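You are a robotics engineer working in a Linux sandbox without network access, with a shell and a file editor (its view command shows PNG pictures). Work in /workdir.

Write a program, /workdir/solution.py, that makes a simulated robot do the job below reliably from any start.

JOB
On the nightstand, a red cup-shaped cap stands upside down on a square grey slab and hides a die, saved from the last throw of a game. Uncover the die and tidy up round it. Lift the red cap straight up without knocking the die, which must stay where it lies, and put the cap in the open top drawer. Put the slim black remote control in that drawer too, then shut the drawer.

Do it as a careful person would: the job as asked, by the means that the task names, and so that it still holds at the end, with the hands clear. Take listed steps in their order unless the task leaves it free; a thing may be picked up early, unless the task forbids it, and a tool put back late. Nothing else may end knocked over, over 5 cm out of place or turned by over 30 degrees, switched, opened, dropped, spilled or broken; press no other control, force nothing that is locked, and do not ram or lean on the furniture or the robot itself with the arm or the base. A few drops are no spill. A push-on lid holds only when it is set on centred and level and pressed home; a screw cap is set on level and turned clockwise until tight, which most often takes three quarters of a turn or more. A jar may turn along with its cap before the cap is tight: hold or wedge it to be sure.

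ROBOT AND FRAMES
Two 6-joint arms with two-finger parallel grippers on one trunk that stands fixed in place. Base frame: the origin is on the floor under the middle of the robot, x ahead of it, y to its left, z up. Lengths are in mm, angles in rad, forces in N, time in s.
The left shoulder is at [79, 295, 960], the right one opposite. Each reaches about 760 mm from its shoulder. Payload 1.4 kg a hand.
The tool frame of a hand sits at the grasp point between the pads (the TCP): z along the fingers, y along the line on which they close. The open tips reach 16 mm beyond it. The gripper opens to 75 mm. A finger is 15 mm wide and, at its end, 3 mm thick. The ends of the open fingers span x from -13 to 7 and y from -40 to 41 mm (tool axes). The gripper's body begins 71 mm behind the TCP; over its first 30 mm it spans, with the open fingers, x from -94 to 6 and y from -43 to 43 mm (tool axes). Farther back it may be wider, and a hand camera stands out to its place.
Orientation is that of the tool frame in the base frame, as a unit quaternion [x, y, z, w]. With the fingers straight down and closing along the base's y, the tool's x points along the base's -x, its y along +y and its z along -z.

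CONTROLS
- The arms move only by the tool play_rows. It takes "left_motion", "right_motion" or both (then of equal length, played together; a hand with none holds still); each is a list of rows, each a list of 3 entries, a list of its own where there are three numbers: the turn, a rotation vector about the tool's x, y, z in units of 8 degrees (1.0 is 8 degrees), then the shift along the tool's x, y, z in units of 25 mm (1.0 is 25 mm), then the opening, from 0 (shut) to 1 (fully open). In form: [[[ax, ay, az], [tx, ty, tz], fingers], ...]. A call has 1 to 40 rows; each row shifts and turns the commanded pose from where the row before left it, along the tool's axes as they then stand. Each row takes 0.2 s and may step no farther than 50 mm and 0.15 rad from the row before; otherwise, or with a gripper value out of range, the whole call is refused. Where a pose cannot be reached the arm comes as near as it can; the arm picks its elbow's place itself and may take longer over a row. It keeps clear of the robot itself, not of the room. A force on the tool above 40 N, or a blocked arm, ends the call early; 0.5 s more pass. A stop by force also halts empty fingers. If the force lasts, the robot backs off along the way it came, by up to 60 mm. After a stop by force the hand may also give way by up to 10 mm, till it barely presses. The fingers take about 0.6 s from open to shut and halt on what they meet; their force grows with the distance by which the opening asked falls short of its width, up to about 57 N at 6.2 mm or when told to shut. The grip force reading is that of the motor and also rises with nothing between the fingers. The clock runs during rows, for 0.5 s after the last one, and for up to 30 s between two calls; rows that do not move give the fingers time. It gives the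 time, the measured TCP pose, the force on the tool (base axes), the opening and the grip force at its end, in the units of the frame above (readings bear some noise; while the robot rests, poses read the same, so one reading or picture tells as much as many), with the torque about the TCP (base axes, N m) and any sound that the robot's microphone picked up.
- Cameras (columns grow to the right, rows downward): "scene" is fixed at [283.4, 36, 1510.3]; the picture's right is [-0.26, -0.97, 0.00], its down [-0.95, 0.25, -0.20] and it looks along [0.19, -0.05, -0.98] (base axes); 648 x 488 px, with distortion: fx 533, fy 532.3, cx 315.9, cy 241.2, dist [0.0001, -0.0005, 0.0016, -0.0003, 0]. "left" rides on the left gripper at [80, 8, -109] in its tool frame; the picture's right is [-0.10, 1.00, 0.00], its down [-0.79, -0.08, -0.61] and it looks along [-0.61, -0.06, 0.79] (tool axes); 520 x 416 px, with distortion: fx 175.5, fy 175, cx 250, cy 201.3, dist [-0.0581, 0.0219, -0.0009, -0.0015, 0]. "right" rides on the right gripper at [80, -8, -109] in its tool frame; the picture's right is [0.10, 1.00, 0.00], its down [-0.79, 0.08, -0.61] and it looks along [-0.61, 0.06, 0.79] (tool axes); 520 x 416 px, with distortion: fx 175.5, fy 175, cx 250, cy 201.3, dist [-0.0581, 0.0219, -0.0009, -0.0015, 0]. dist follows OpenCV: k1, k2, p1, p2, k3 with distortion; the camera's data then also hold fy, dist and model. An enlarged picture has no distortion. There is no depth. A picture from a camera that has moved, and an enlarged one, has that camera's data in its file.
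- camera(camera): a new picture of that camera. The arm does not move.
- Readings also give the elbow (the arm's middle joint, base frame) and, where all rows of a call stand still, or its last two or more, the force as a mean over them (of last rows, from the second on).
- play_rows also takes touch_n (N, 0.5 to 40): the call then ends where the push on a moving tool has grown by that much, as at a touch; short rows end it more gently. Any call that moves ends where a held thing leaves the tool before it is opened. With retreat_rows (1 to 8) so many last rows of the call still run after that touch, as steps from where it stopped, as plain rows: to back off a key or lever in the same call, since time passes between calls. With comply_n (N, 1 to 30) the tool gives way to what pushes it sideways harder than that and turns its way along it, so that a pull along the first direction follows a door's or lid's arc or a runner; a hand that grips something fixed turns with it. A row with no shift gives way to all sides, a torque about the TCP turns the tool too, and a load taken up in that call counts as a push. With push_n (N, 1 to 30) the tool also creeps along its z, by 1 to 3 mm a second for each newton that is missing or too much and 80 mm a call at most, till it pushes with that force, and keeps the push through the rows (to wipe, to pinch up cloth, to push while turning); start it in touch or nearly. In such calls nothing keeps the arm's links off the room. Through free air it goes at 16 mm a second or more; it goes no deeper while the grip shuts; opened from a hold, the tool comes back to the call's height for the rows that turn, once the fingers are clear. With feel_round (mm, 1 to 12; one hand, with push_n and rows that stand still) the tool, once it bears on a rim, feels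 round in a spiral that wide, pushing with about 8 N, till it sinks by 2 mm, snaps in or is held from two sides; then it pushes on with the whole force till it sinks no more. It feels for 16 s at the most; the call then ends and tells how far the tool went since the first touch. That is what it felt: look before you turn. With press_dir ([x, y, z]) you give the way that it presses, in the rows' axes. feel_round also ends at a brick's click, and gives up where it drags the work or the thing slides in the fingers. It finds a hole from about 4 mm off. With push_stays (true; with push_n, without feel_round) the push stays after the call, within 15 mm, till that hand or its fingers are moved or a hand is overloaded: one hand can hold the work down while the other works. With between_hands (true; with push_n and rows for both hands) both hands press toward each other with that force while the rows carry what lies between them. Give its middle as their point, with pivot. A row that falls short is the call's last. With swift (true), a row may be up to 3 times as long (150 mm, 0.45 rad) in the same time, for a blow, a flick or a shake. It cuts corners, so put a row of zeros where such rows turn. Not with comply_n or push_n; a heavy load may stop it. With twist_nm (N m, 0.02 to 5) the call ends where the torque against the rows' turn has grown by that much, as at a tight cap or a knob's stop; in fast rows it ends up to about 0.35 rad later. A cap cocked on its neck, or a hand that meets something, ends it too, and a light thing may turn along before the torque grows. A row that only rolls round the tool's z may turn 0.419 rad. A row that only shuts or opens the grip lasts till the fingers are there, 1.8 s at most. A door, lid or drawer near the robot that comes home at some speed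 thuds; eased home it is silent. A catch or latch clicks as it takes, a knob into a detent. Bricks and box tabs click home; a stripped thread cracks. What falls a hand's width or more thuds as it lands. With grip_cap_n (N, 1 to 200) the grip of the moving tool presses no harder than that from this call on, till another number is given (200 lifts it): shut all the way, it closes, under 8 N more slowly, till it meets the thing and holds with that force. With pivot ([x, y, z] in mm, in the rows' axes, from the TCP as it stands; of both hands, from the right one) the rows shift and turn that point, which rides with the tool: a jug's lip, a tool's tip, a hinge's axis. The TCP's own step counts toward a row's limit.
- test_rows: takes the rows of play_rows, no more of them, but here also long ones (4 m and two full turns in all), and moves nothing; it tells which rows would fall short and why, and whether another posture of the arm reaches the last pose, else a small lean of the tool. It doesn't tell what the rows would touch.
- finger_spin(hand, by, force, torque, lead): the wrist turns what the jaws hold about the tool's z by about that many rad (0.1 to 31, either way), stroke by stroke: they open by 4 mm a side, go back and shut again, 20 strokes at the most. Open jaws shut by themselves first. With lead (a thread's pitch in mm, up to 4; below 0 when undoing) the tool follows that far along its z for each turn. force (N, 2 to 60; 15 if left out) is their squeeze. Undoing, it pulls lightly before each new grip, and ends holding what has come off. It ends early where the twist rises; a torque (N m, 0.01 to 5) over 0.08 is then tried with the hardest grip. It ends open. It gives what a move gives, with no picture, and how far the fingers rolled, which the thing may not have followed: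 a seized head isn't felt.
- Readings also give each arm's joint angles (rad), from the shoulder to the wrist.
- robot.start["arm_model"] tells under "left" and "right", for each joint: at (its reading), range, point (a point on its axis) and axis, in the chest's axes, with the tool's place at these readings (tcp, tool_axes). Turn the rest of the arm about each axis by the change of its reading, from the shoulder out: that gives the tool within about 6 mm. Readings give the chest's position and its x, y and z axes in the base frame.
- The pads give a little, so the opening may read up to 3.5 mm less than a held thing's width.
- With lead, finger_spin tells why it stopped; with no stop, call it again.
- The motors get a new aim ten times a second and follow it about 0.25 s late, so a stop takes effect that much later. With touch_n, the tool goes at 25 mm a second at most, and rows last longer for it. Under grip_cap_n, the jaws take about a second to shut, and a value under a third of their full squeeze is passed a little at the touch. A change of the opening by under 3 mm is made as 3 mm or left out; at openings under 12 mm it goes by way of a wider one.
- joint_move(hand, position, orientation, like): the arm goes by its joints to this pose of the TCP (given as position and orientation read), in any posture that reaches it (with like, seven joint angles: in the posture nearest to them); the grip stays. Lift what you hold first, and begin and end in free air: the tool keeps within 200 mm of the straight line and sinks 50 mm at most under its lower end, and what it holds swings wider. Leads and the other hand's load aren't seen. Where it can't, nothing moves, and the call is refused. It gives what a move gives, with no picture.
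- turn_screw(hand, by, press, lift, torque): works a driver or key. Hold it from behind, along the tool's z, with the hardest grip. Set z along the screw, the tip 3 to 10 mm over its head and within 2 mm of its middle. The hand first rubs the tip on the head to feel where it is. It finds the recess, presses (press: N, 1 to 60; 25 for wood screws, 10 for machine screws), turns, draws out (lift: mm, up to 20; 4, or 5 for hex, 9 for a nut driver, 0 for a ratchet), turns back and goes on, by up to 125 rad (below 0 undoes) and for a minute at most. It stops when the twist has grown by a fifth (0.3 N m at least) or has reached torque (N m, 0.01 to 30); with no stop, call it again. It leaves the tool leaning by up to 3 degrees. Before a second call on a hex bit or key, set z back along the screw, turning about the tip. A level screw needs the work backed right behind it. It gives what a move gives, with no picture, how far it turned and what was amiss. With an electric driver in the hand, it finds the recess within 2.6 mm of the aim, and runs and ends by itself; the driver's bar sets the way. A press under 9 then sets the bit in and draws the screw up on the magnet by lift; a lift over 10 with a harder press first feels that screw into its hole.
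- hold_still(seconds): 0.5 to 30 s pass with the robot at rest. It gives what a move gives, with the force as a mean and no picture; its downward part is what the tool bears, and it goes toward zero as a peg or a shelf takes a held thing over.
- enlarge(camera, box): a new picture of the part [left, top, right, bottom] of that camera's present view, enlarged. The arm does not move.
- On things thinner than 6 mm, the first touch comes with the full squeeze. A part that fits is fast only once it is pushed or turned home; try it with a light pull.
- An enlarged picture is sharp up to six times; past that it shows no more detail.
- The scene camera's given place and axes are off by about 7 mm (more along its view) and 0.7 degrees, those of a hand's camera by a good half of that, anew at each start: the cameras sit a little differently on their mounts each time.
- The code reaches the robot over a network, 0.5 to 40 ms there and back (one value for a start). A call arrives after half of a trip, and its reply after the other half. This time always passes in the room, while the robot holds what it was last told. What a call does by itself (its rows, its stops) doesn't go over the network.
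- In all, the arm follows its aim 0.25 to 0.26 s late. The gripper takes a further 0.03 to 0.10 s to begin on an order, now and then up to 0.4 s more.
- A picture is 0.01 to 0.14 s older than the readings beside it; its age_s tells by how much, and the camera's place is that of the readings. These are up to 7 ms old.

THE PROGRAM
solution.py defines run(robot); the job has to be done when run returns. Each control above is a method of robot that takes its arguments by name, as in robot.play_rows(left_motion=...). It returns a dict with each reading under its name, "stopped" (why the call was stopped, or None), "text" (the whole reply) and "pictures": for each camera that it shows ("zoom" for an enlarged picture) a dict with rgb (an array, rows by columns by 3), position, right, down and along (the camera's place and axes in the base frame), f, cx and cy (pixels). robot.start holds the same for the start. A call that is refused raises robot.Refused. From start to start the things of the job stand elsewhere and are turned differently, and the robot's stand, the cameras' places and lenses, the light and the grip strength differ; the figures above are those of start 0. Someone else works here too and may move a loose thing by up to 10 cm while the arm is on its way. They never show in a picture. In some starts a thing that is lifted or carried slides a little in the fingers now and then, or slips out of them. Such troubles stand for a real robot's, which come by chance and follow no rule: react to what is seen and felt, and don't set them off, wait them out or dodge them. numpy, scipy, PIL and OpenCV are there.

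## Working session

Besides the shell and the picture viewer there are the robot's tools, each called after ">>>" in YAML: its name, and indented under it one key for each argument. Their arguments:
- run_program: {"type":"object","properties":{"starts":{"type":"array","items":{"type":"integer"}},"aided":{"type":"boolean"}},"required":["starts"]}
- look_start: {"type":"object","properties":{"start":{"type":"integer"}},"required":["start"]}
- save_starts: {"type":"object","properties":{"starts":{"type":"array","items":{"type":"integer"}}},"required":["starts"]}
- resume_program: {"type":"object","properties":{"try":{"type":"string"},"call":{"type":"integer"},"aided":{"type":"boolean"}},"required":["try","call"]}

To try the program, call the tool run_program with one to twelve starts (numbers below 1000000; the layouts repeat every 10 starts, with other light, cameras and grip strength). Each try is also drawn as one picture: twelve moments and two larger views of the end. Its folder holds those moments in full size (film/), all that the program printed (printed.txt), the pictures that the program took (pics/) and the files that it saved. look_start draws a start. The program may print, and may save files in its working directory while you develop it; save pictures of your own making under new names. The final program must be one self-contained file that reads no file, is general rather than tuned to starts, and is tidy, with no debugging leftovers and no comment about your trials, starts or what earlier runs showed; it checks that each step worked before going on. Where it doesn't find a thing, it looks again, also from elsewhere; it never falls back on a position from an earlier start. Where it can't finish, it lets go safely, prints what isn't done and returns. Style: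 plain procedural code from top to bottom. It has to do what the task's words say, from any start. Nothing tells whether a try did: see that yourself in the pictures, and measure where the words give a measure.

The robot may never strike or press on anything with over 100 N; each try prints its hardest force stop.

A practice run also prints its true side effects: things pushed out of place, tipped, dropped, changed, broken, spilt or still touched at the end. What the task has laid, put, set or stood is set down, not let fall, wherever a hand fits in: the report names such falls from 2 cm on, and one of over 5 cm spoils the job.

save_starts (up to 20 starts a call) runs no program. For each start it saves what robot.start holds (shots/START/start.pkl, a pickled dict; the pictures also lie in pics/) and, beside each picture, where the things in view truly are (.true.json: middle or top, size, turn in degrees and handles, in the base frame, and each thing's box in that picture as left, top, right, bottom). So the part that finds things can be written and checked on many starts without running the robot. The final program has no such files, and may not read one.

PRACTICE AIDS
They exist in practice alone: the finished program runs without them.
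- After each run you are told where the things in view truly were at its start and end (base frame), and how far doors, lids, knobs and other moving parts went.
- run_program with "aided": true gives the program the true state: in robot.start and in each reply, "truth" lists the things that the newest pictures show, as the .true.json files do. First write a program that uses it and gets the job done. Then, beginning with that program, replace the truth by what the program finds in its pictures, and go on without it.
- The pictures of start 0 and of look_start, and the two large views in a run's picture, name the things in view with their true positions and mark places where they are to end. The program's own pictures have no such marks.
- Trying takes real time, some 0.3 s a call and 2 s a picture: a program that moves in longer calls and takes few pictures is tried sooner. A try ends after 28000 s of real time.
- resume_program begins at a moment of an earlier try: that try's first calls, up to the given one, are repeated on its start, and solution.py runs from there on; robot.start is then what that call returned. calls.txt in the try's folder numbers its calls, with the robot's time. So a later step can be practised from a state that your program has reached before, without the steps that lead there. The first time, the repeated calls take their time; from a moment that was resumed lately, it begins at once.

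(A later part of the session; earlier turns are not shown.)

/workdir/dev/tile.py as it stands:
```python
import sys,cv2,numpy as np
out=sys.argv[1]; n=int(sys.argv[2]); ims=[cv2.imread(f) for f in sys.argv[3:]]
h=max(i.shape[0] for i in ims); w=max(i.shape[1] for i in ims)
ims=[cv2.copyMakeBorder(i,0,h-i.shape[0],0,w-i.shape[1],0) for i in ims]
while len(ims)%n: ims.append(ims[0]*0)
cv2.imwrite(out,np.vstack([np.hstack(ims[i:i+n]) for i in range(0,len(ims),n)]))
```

>>> run_program:
  starts: [24,28,26]
  aided: true

```text
start 24: the program ran to its end; ended at 455 s after 226 calls; force stops 0; side effects: remote was dropped, not set down; television remote was let fall 21 cm into its place; picture: runs/021_start24/film.png
truly, at the start (base frame, mm): lid middle [610.0, 140.0, 644.0], turned 90.0 degrees; top nightstand drawer compartment top [404.0, -37.0, 437.0], turned -90.0 degrees; television remote middle [638.0, 38.0, 607.0], turned -70.0 degrees; top nightstand drawer middle [405.0, -37.0, 469.0], slid to 270.0 (shut 0.0, open 330.0); remote quieter button middle [601.0, 24.0, 616.0], slid to -0.0 (shut 0.0, open 2.0); handheld console power button middle [651.0, -51.0, 620.0], slid to -0.0 (shut 0.0, open 2.0); remote louder button middle [623.0, 32.0, 616.0], slid to -0.0 (shut 0.0, open 2.0); handheld console middle [671.0, -126.0, 611.0], turned 92.0 degrees; remote source button middle [645.0, 40.0, 616.0], slid to -0.0 (shut 0.0, open 2.0); handheld console right thumb stick middle [689.0, -50.0, 623.0], turned to -0.0 degrees (shut 0.0, open 20.0); handheld console left thumb stick middle [694.0, -202.0, 623.0], turned to -0.0 degrees (shut 0.0, open 20.0); remote power button middle [666.0, 48.0, 616.0], slid to -0.0 (shut 0.0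, open 2.0); plaster model base middle [610.0, 140.0, 609.0], turned 90.0 degrees; oat bar middle [406.0, -134.0, 445.0], turned -84.0 degrees; oat bar middle [324.0, -130.0, 445.0], turned -91.0 degrees; oat bar middle [482.0, -127.0, 445.0], turned -87.0 degrees
truly, at the end (base frame, mm): lid middle [676.0, -14.0, 463.0], turned 61.0 degrees; television remote middle [591.0, 36.0, 445.0], turned 3.0 degrees; top nightstand drawer middle [675.0, -37.0, 469.0], slid to 0.0 (shut 0.0, open 330.0); die middle [610.0, 140.0, 626.0], turned 90.0 degrees
truly, parts that move: top nightstand drawer slides from 0 (shut) to 330 (open) mm: 270 at the start, -0 to 270 on the way, 0 at the end; remote quieter button slides from 0 (shut) to 2 (open) mm: -0 at the start, -0 to -0 on the way, -0 at the end; handheld console power button slides from 0 (shut) to 2 (open) mm: -0 at the start, -0 to -0 on the way, -0 at the end; remote louder button slides from 0 (shut) to 2 (open) mm: -0 at the start, -0 to -0 on the way, -0 at the end; remote source button slides from 0 (shut) to 2 (open) mm: -0 at the start, -0 to -0 on the way, -0 at the end; handheld console right thumb stick turns from 0 (shut) to 20 (open) degrees: -0 at the start, -0 to -0 on the way, -0 at the end; handheld console left thumb stick turns from 0 (shut) to 20 (open) degrees: -0 at the start, -0 to -0 on the way, -0 at the end; remote power button slides from 0 (shut) to 2 (open) mm: -0 at the start, -0 to -0 on the way, -0 at the end
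The remote slipped out of the fingers.

start 28: the program ran to its end; ended at 388 s after 228 calls; force stops 0; side effects: remote was dropped, not set down; television remote was let fall 18 cm into its place; picture: runs/021_start28/film.png
truly, at the start (base frame, mm): lid middle [360.0, 110.0, 644.0], turned 180.0 degrees; top nightstand drawer compartment top [537.0, -96.0, 437.0], turned 0.0 degrees; television remote middle [473.0, 229.0, 607.0], turned 5.0 degrees; top nightstand drawer middle [537.0, -96.0, 469.0], slid to 270.0 (shut 0.0, open 330.0); plaster model base middle [360.0, 110.0, 609.0], turned 180.0 degrees; remote quieter button middle [476.0, 190.0, 616.0], slid to -0.0 (shut 0.0, open 2.0); remote louder button middle [474.0, 213.0, 616.0], slid to -0.0 (shut 0.0, open 2.0); remote source button middle [473.0, 236.0, 616.0], slid to -0.0 (shut 0.0, open 2.0); remote power button middle [471.0, 259.0, 616.0], slid to -0.0 (shut 0.0, open 2.0); handheld console power button middle [551.0, 151.0, 620.0], slid to -0.0 (shut 0.0, open 2.0); handheld console right thumb stick middle [550.0, 189.0, 623.0], turned to -0.0 degrees (shut 0.0, open 20.0); handheld console middle [626.0, 171.0, 611.0], turned -178.0 degrees; handheld console left thumb stick middle [702.0, 194.0, 623.0], turned to -0.0 degrees (shut 0.0, open 20.0); quarter middle [382.0, -73.0, 438.0], turned 25.0 degrees; dime middle [423.0, -74.0, 438.0], turned -69.0 degrees; nickel middle [464.0, -76.0, 438.0], turned 73.0 degrees
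truly, at the end (base frame, mm): lid middle [519.0, 102.0, 463.0], turned 80.0 degrees; television remote middle [413.0, 124.0, 446.0], turned 135.0 degrees; top nightstand drawer middle [537.0, 174.0, 469.0], slid to -0.0 (shut 0.0, open 330.0); die middle [360.0, 110.0, 626.0], turned 180.0 degrees; plaster model base middle [360.0, 110.0, 609.0], turned 180.0 degrees; handheld console right thumb stick middle [550.0, 189.0, 623.0], turned to -0.0 degrees (shut 0.0, open 20.0); handheld console power button middle [551.0, 151.0, 620.0], slid to -0.0 (shut 0.0, open 2.0); headphones middle [700.0, 440.0, 1035.0], turned -145.0 degrees
truly, parts that move: top nightstand drawer slides from 0 (shut) to 330 (open) mm: 270 at the start, -0 to 270 on the way, -0 at the end; remote quieter button slides from 0 (shut) to 2 (open) mm: -0 at the start, -0 to -0 on the way, -0 at the end; remote louder button slides from 0 (shut) to 2 (open) mm: -0 at the start, -0 to -0 on the way, -0 at the end; remote source button slides from 0 (shut) to 2 (open) mm: -0 at the start, -0 to -0 on the way, -0 at the end; remote power button slides from 0 (shut) to 2 (open) mm: -0 at the start, -0 to -0 on the way, -0 at the end; handheld console power button slides from 0 (shut) to 2 (open) mm: -0 at the start, -0 to -0 on the way, -0 at the end; handheld console right thumb stick turns from 0 (shut) to 20 (open) degrees: -0 at the start, -0 to -0 on the way, -0 at the end; handheld console left thumb stick turns from 0 (shut) to 20 (open) degrees: -0 at the start, -0 to -0 on the way, -0 at the end
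The remote slipped out of the fingers.

start 26: the program ran to its end; ended at 323 s after 152 calls; force stops 0; side effects: remote was dropped, not set down; television remote was let fall 20 cm into its place; picture: runs/021_start26/film.png
truly, at the start (base frame, mm): lid middle [474.0, 177.0, 644.0], turned 135.0 degrees; top nightstand drawer compartment top [453.0, -94.0, 437.0], turned -45.0 degrees; television remote middle [575.0, 213.0, 607.0], turned -145.0 degrees; top nightstand drawer middle [453.0, -93.0, 469.0], slid to 270.0 (shut 0.0, open 330.0); remote quieter button middle [552.0, 245.0, 616.0], slid to -0.0 (shut 0.0, open 2.0); handheld console power button middle [638.0, 71.0, 620.0], slid to -0.0 (shut 0.0, open 2.0); plaster model base middle [474.0, 177.0, 609.0], turned 135.0 degrees; nickel middle [328.0, -116.0, 438.0], turned 35.0 degrees; nickel middle [357.0, -87.0, 438.0], turned -102.0 degrees; oat bar middle [462.0, -217.0, 445.0], turned -46.0 degrees; nickel middle [388.0, -58.0, 438.0], turned -11.0 degrees; dime middle [297.0, -87.0, 438.0], turned 3.0 degrees; dime middle [330.0, -58.0, 438.0], turned -9.0 degrees; remote louder button middle [566.0, 226.0, 616.0], slid to -0.0 (shut 0.0, open 2.0); dime middle [356.0, -27.0, 438.0], turned -110.0 degrees; nickel middle [416.0, -28.0, 438.0], turned 28.0 degrees
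truly, at the end (base frame, mm): lid middle [640.0, 108.0, 463.0], turned 79.0 degrees; television remote middle [550.0, 129.0, 448.0], turned -11.0 degrees; top nightstand drawer middle [644.0, 97.0, 469.0], slid to 0.0 (shut 0.0, open 330.0); die middle [474.0, 177.0, 626.0], turned 135.0 degrees; plaster model base middle [474.0, 177.0, 609.0], turned 135.0 degrees
truly, parts that move: top nightstand drawer slides from 0 (shut) to 330 (open) mm: 270 at the start, 0 to 270 on the way, 0 at the end; remote quieter button slides from 0 (shut) to 2 (open) mm: -0 at the start, -0 to -0 on the way, -0 at the end; handheld console power button slides from 0 (shut) to 2 (open) mm: -0 at the start, -0 to -0 on the way, -0 at the end; remote louder button slides from 0 (shut) to 2 (open) mm: -0 at the start, -0 to -0 on the way, -0 at the end; remote source button slides from 0 (shut) to 2 (open) mm: -0 at the start, -0 to -0 on the way, -0 at the end; remote power button slides from 0 (shut) to 2 (open) mm: -0 at the start, -0 to -0 on the way, -0 at the end; handheld console right thumb stick turns from 0 (shut) to 20 (open) degrees: -0 at the start, -0 to -0 on the way, -0 at the end; handheld console left thumb stick turns from 0 (shut) to 20 (open) degrees: -0 at the start, -0 to -0 on the way, -0 at the end
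The remote slipped out of the fingers.
```

```bash
cd /workdir; python3 dev/brief.py runs/021_*; for s in 24 28 26; do echo == $s; tac runs/021_start$s/dbg.txt | grep -m9 "^find\|^plan\|uvz \[.*head" | tac | cut -c1-110; done; python3 dev/tile.py /tmp/a.png 3 $(ls runs/021_start24/pics/*zoom.png | tail -3 | head -1) $(ls runs/021_start28/pics/*zoom.png | tail -2 | head -1) $(ls runs/021_start26/pics/*zoom.png | tail -2 | head -1)
```

```text
021_start24 
  cap l d0 t44 r1.41 lead17 g54.30 [1.2,0.1,1.0] side2.9 low-1.4
  rem r d45 t44 r1.27 low0.1 lead14 g33.40 [3.8,3.9,0.7] side7.9 low-1.5
  rem r d0 t37 r0.63 low-0.9 lead19 g33.40 [3.8,1.9,0.2] side4.8 click
  rem r d-25 t20 r1.03 nomatch find(remote 0.49)
  rem r d-25 t20 r1.03 nomatch find(remote 0.50)
  stroke r 44 275>101 felt 102.64 seen 104.00
  stroke l 0 104>29 felt 31.53 seen 39.00
  stroke r 0 31>0 thud felt 2.04 seen 41.00
021_start26 
  cap r d0 t44 r1.03 lead16 g54.50 [-0.7,0.1,0.2] side6.3 low-3.0
  rem l d-25 t37 r0.76 low1.6 lead19 g33.30 [2.6,1.0,0.7] side7.5 click
  rem l d-25 t29 r2.04 nomatch
  rem l d-25 t29 r1.95 nomatch
  stroke r 0 269>0 thud felt 0.35 seen 31.00
021_start28 
  cap r d0 t44 r1.54 lead13 g54.20 [0.7,-0.1,0.7] side3.3 nomatch low-3.5
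  rem l d0 t0 r1.51 low-2.7 lead33 g33.10 [4.6,-1.5,-3.0] side2.6 low-0.5
  rem r d45 t-10 r1.00 low1.6 lead25 g33.50 [1.3,0.9,2.1] side3.6 click
  rem r d0 t0 r3.38 nomatch find(remote 0.61) nomatch low0.8 lead29 g34.30 [2.0,0.2,-0.1] side7.5 nomatch low4.9
  stroke r 0 258>0 thud felt 0.00 seen 27.00
== 24
   uvz [-161.6, 79.5, 437.0] head 94.41 roll -9.00 reach 20.25 room 20.25
   uvz [-147.0, 84.0, 437.0] head 76.29 roll 0.00 reach 33.28 room 24.65
find remote [-162.8, 84.9, 437.0] yaw 94.62 score 0.49
find remote [-161.6, 79.5, 437.0] yaw 94.49 score 0.76
plan remote risk 1.03 right d -25.00 tilt 20.00 final [-147.0, 84.0, 437.0]
   uvz [-161.6, 79.5, 437.0] head 94.49 roll -9.00 reach 20.23 room 20.15
   uvz [-147.0, 84.0, 437.0] head 76.29 roll 0.00 reach 33.28 room 24.65
find remote [-162.4, 83.4, 437.0] yaw 94.69 score 0.50
find remote [-161.5, 79.5, 437.0] yaw 94.29 score 0.76
== 28
find remote [44.0, 149.9, 600.0] yaw 178.41 score 0.86
find remote [43.4, 149.7, 600.0] yaw 178.48 score 0.75
find remote [-105.7, 113.4, 437.0] yaw 62.50 score 0.78
plan remote risk 3.38 right d 0.00 tilt 0.00 final [-114.0, 116.0, 437.0]
   uvz [-105.7, 113.4, 437.0] head 62.50 roll -9.00 reach 12.03 room 3.70
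   uvz [-114.0, 116.0, 437.0] head 44.65 roll 0.00 reach 31.68 room 11.84
find remote [-108.3, 112.7, 437.0] yaw 62.59 score 0.61
find remote [-107.7, 109.3, 437.0] yaw 62.25 score 0.66
find remote [-112.9, 122.1, 437.0] yaw 44.00 score 0.70
== 26
find remote [-114.7, 88.0, 437.0] yaw 79.48 score 0.70
plan remote risk 2.04 left d -25.00 tilt 29.00 final [-109.0, 68.0, 437.0]
   uvz [-114.7, 88.0, 437.0] head 259.48 roll -9.00 reach 31.91 room 10.87
   uvz [-109.0, 68.0, 437.0] head 270.12 roll -9.00 reach 16.33 room 13.87
find remote [-115.2, 87.5, 437.0] yaw 79.41 score 0.70
plan remote risk 1.95 left d -25.00 tilt 29.00 final [-110.0, 68.0, 437.0]
   uvz [-115.2, 87.5, 437.0] head 259.41 roll -9.00 reach 31.45 room 11.28
   uvz [-110.0, 68.0, 437.0] head 270.12 roll -9.00 reach 16.27 room 14.78
find remote [-114.6, 88.0, 437.0] yaw 79.52 score 0.71
```

View /tmp/a.png

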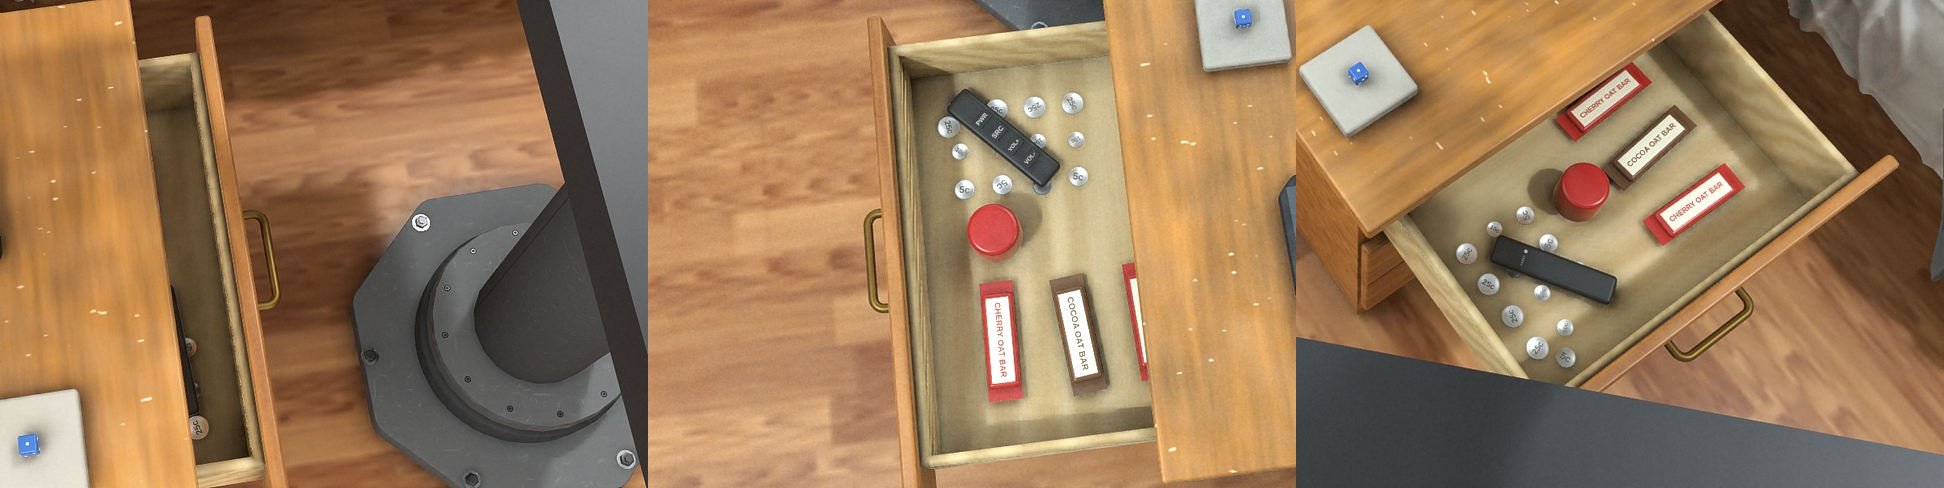

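```bash
cd /workdir && ls -la . dev runs | head -120 && wc -l dev/p[1-4].py && cat dev/mk.sh && cat dev/exp4.py
```

```text
.:
total 92
drwxr-xr-x  7 agent agent  4096 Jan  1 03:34 .
drwxr-xr-x 22 root  root   4096 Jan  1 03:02 ..
drwxr-xr-x  3 agent agent  4096 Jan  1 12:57 dev
drwxr-xr-x  2 agent agent  4096 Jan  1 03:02 pics
drwxr-xr-x 48 agent agent  4096 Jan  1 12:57 runs
drwxr-xr-x 42 agent agent  4096 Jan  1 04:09 shots
-rw-r--r--  1 agent agent 62663 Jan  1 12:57 solution.py
drwxr-xr-x  3 agent agent  4096 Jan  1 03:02 start0

dev:
total 238024
drwxr-xr-x 3 agent agent      4096 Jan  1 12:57 .
drwxr-xr-x 7 agent agent      4096 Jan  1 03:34 ..
-rw-r--r-- 1 agent agent    696788 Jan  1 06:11 a.png
-rw-r--r-- 1 agent agent   1870924 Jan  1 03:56 b.png
-rw-r--r-- 1 agent agent      1837 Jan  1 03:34 base.py
-rw-r--r-- 1 agent agent      1277 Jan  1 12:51 brief.py
-rw-r--r-- 1 agent agent      1899 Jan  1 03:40 cal0.py
-rw-r--r-- 1 agent agent      1261 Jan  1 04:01 col.py
-rw-r--r-- 1 agent agent      1553 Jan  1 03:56 data.py
-rw-r--r-- 1 agent agent  41746501 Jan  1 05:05 dv.pkl
-rw-r--r-- 1 agent agent      1685 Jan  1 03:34 e1.py
-rw-r--r-- 1 agent agent      1473 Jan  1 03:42 e2.py
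-rw-r--r-- 1 agent agent      3647 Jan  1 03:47 e3.py
-rw-r--r-- 1 agent agent       744 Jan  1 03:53 e4.py
-rw-r--r-- 1 agent agent       742 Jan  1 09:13 exp1.py
-rw-r--r-- 1 agent agent       201 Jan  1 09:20 exp2.py
-rw-r--r-- 1 agent agent      1083 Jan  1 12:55 exp3.py
-rw-r--r-- 1 agent agent      1657 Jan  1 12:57 exp4.py
-rw-r--r-- 1 agent agent   1949707 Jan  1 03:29 g0.png
-rw-r--r-- 1 agent agent   1886314 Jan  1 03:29 g12.png
-rw-r--r-- 1 agent agent   1827737 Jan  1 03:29 g16.png
-rw-r--r-- 1 agent agent   1809202 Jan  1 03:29 g4.png
-rw-r--r-- 1 agent agent   1942011 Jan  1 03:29 g8.png
-rw-r--r-- 1 agent agent   4145820 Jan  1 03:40 geo.pkl
-rw-r--r-- 1 agent agent      1402 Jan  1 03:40 geo.py
-rw-r--r-- 1 agent agent   2092755 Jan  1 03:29 h.png
-rw-r--r-- 1 agent agent       491 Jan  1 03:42 jerr.py
-rw-r--r-- 1 agent agent      1179 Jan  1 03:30 kin.py
-rw-r--r-- 1 agent agent       980 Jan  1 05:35 lg.py
-rwxr-xr-x 1 agent agent       184 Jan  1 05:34 lg.sh
-rwxr-xr-x 1 agent agent       195 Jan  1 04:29 mk.sh
-rw-r--r-- 1 agent agent      4724 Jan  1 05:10 o1.txt
-rw-r--r-- 1 agent agent      4169 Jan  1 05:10 o2.txt
-rw-r--r-- 1 agent agent     12458 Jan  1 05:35 p1.py
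-rw-r--r-- 1 agent agent      9384 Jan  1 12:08 p2.py
-rw-r--r-- 1 agent agent     10628 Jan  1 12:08 p3.py
-rw-r--r-- 1 agent agent     28522 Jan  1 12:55 p4.py
-rw-r--r-- 1 agent agent       724 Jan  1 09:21 pairs.py
-rw-r--r-- 1 agent agent      3040 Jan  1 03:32 reach.py
-rw-r--r-- 1 agent agent      3938 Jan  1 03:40 reg.py
-rw-r--r-- 1 agent agent      1642 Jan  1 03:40 reg0.pkl
-rw-r--r-- 1 agent agent   1609184 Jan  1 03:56 s1.png
-rw-r--r-- 1 agent agent   1658517 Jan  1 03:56 s10.png
-rw-r--r-- 1 agent agent   1916121 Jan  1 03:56 s2.png
-rw-r--r-- 1 agent agent   1610437 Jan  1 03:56 s3.png
-rw-r--r-- 1 agent agent   1531912 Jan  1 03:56 s4.png
-rw-r--r-- 1 agent agent   1504763 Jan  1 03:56 s5.png
-rw-r--r-- 1 agent agent   1488620 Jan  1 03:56 s6.png
-rw-r--r-- 1 agent agent   1673522 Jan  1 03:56 s7.png
-rw-r--r-- 1 agent agent   1541524 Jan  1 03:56 s8.png
-rw-r--r-- 1 agent agent   1904543 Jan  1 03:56 s9.png
-rw-r--r-- 1 agent agent       176 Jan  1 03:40 sc0.npy
-rw-r--r-- 1 agent agent      1100 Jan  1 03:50 selfc.py
lrwxrwxrwx 1 agent agent         8 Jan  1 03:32 shots -> ../shots
-rw-r--r-- 1 agent agent       910 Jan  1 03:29 show.py
-rw-r--r-- 1 agent agent       428 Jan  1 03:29 show2.py
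-rw-r--r-- 1 agent agent       817 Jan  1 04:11 stitch.py
-rw-r--r-- 1 agent agent      1372 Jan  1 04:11 t1.py
-rw-r--r-- 1 agent agent      2161 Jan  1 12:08 t10.py
-rw-r--r-- 1 agent agent       296 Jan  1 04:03 t2.py
-rw-r--r-- 1 agent agent      1132 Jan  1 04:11 t3.py
-rw-r--r-- 1 agent agent       776 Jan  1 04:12 t4.py
-rw-r--r-- 1 agent agent      1055 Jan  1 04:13 t5.py
-rw-r--r-- 1 agent agent      1426 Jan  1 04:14 t6.py
-rw-r--r-- 1 agent agent      1558 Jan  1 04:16 t7.py
-rw-r--r-- 1 agent agent       712 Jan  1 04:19 t8.py
-rw-r--r-- 1 agent agent      1593 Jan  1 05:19 t9.py
-rw-r--r-- 1 agent agent       362 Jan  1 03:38 tile.py
-rw-r--r-- 1 agent agent      1326 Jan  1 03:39 truecam.py
-rw-r--r-- 1 agent agent 166987152 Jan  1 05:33 tv.pkl
-rw-r--r-- 1 agent agent      1129 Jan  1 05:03 u1.py
-rw-r--r-- 1 agent agent       886 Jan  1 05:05 u2.py
-rw-r--r-- 1 agent agent       397 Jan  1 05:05 u3.py
-rw-r--r-- 1 agent agent      1762 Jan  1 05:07 u4.py
-rw-r--r-- 1 agent agent      1182 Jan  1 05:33 u5.py
-rw-r--r-- 1 agent agent      1223 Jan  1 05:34 u6.py
-rw-r--r-- 1 agent agent       522 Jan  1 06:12 u7.py
drwxr-xr-x 2 agent agent      4096 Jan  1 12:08 v13
-rw-r--r-- 1 agent agent      1105 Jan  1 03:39 vis.py

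runs:
total 192
drwxr-xr-x 48 agent agent 4096 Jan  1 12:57 .
drwxr-xr-x  7 agent agent 4096 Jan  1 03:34 ..
drwxr-xr-x  4 agent agent 4096 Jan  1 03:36 002_start0
drwxr-xr-x  4 agent agent 4096 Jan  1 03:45 003_start0
drwxr-xr-x  4 agent agent 4096 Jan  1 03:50 004_start2
drwxr-xr-x  4 agent agent 4096 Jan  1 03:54 005_start1
drwxr-xr-x  4 agent agent 4096 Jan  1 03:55 005_start10
drwxr-xr-x  4 agent agent 4096 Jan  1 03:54 005_start2
drwxr-xr-x  4 agent agent 4096 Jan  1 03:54 005_start3
drwxr-xr-x  4 agent agent 4096 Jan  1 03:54 005_start4
drwxr-xr-x  4 agent agent 4096 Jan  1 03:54 005_start5
drwxr-xr-x  4 agent agent 4096 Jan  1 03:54 005_start6
drwxr-xr-x  4 agent agent 4096 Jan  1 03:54 005_start7
drwxr-xr-x  4 agent agent 4096 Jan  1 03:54 005_start8
drwxr-xr-x  4 agent agent 4096 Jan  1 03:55 005_start9
drwxr-xr-x  4 agent agent 4096 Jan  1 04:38 007_start6
drwxr-xr-x  3 agent agent 4096 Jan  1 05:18 008_start6
drwxr-xr-x  4 agent agent 4096 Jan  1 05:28 009_start11
drwxr-xr-x  4 agent agent 4096 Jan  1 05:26 009_start12
drwxr-xr-x  4 agent agent 4096 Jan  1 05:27 009_start15
drwxr-xr-x  4 agent agent 4096 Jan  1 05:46 010_start17
drwxr-xr-x  4 agent agent 4096 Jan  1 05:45 010_start22
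drwxr-xr-x  4 agent agent 4096 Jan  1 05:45 010_start25
drwxr-xr-x  4 agent agent 4096 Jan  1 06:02 011_start13
drwxr-xr-x  4 agent agent 4096 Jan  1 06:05 011_start14
  263 dev/p1.py
  179 dev/p2.py
  186 dev/p3.py
  585 dev/p4.py
 1213 total
#!/bin/bash
cd /workdir/dev; cat p1.py p2.py p3.py p4.py > ../solution.py; python3 -c "import ast;ast.parse(open('../solution.py').read())"; python3 -m pyflakes ../solution.py 2>/dev/null | head


_put_down = put_down
DONE = []
def put_down(world, thing, move):
    arm = move.arm
    if thing.name == "remote" and not DONE and (MODE == "edge" or move.goal[2] < TOP):
        DONE.append(1)
        if MODE == "drop":
            place, axes = grasp_pose(thing, move.goal, move.grip, move.leave)
            travel(world, arm, place + (CARRY - move.goal[2]) * UP, axes, step=18)
        else:
            best = None
            for u, v, h, r in itertools.product((50, 70), range(-140, 141, 20), range(0, 360, 15), (-80, 80)):
                mid = outof(world.stand, [u, v, TOP + 24])
                axes = turn(2, np.radians(h)) @ turn(0, np.radians(r)) @ turn(1, np.pi - move.grip[1])
                place = mid - move.grip[0] * turn(2, np.radians(h))[:, 0] - axes @ [0, 0, 10]
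                q, room = solve(arm, place, axes)
                if room < 15: continue
                body = into(world.stand, outof(np.r_[mid, np.radians(h)], REMOTE.body))
                if body[:, 0].min() < 35: continue
                room = min(room, room_round(world, arm, q, 45, walls(world)), min(layer_distance(l, body * [1, 1, 0]).min() for l in world.layers) - 20)
                if best is None or room > best[0]: best = room, place, axes
            print("edge room", best and best[0])
            place = best[1] + max(0, 8 - best[0]) * UP
            travel(world, arm, place + 90 * UP, best[2], step=18); glide(world, arm, place, best[2]); settle(world, arm, place, best[2])
        set_fingers(world, arm, 60.0)
        rise_to(world, arm, 720)
        set_fingers(world, arm, 0.0)
        return False
    return _put_down(world, thing, move)
```

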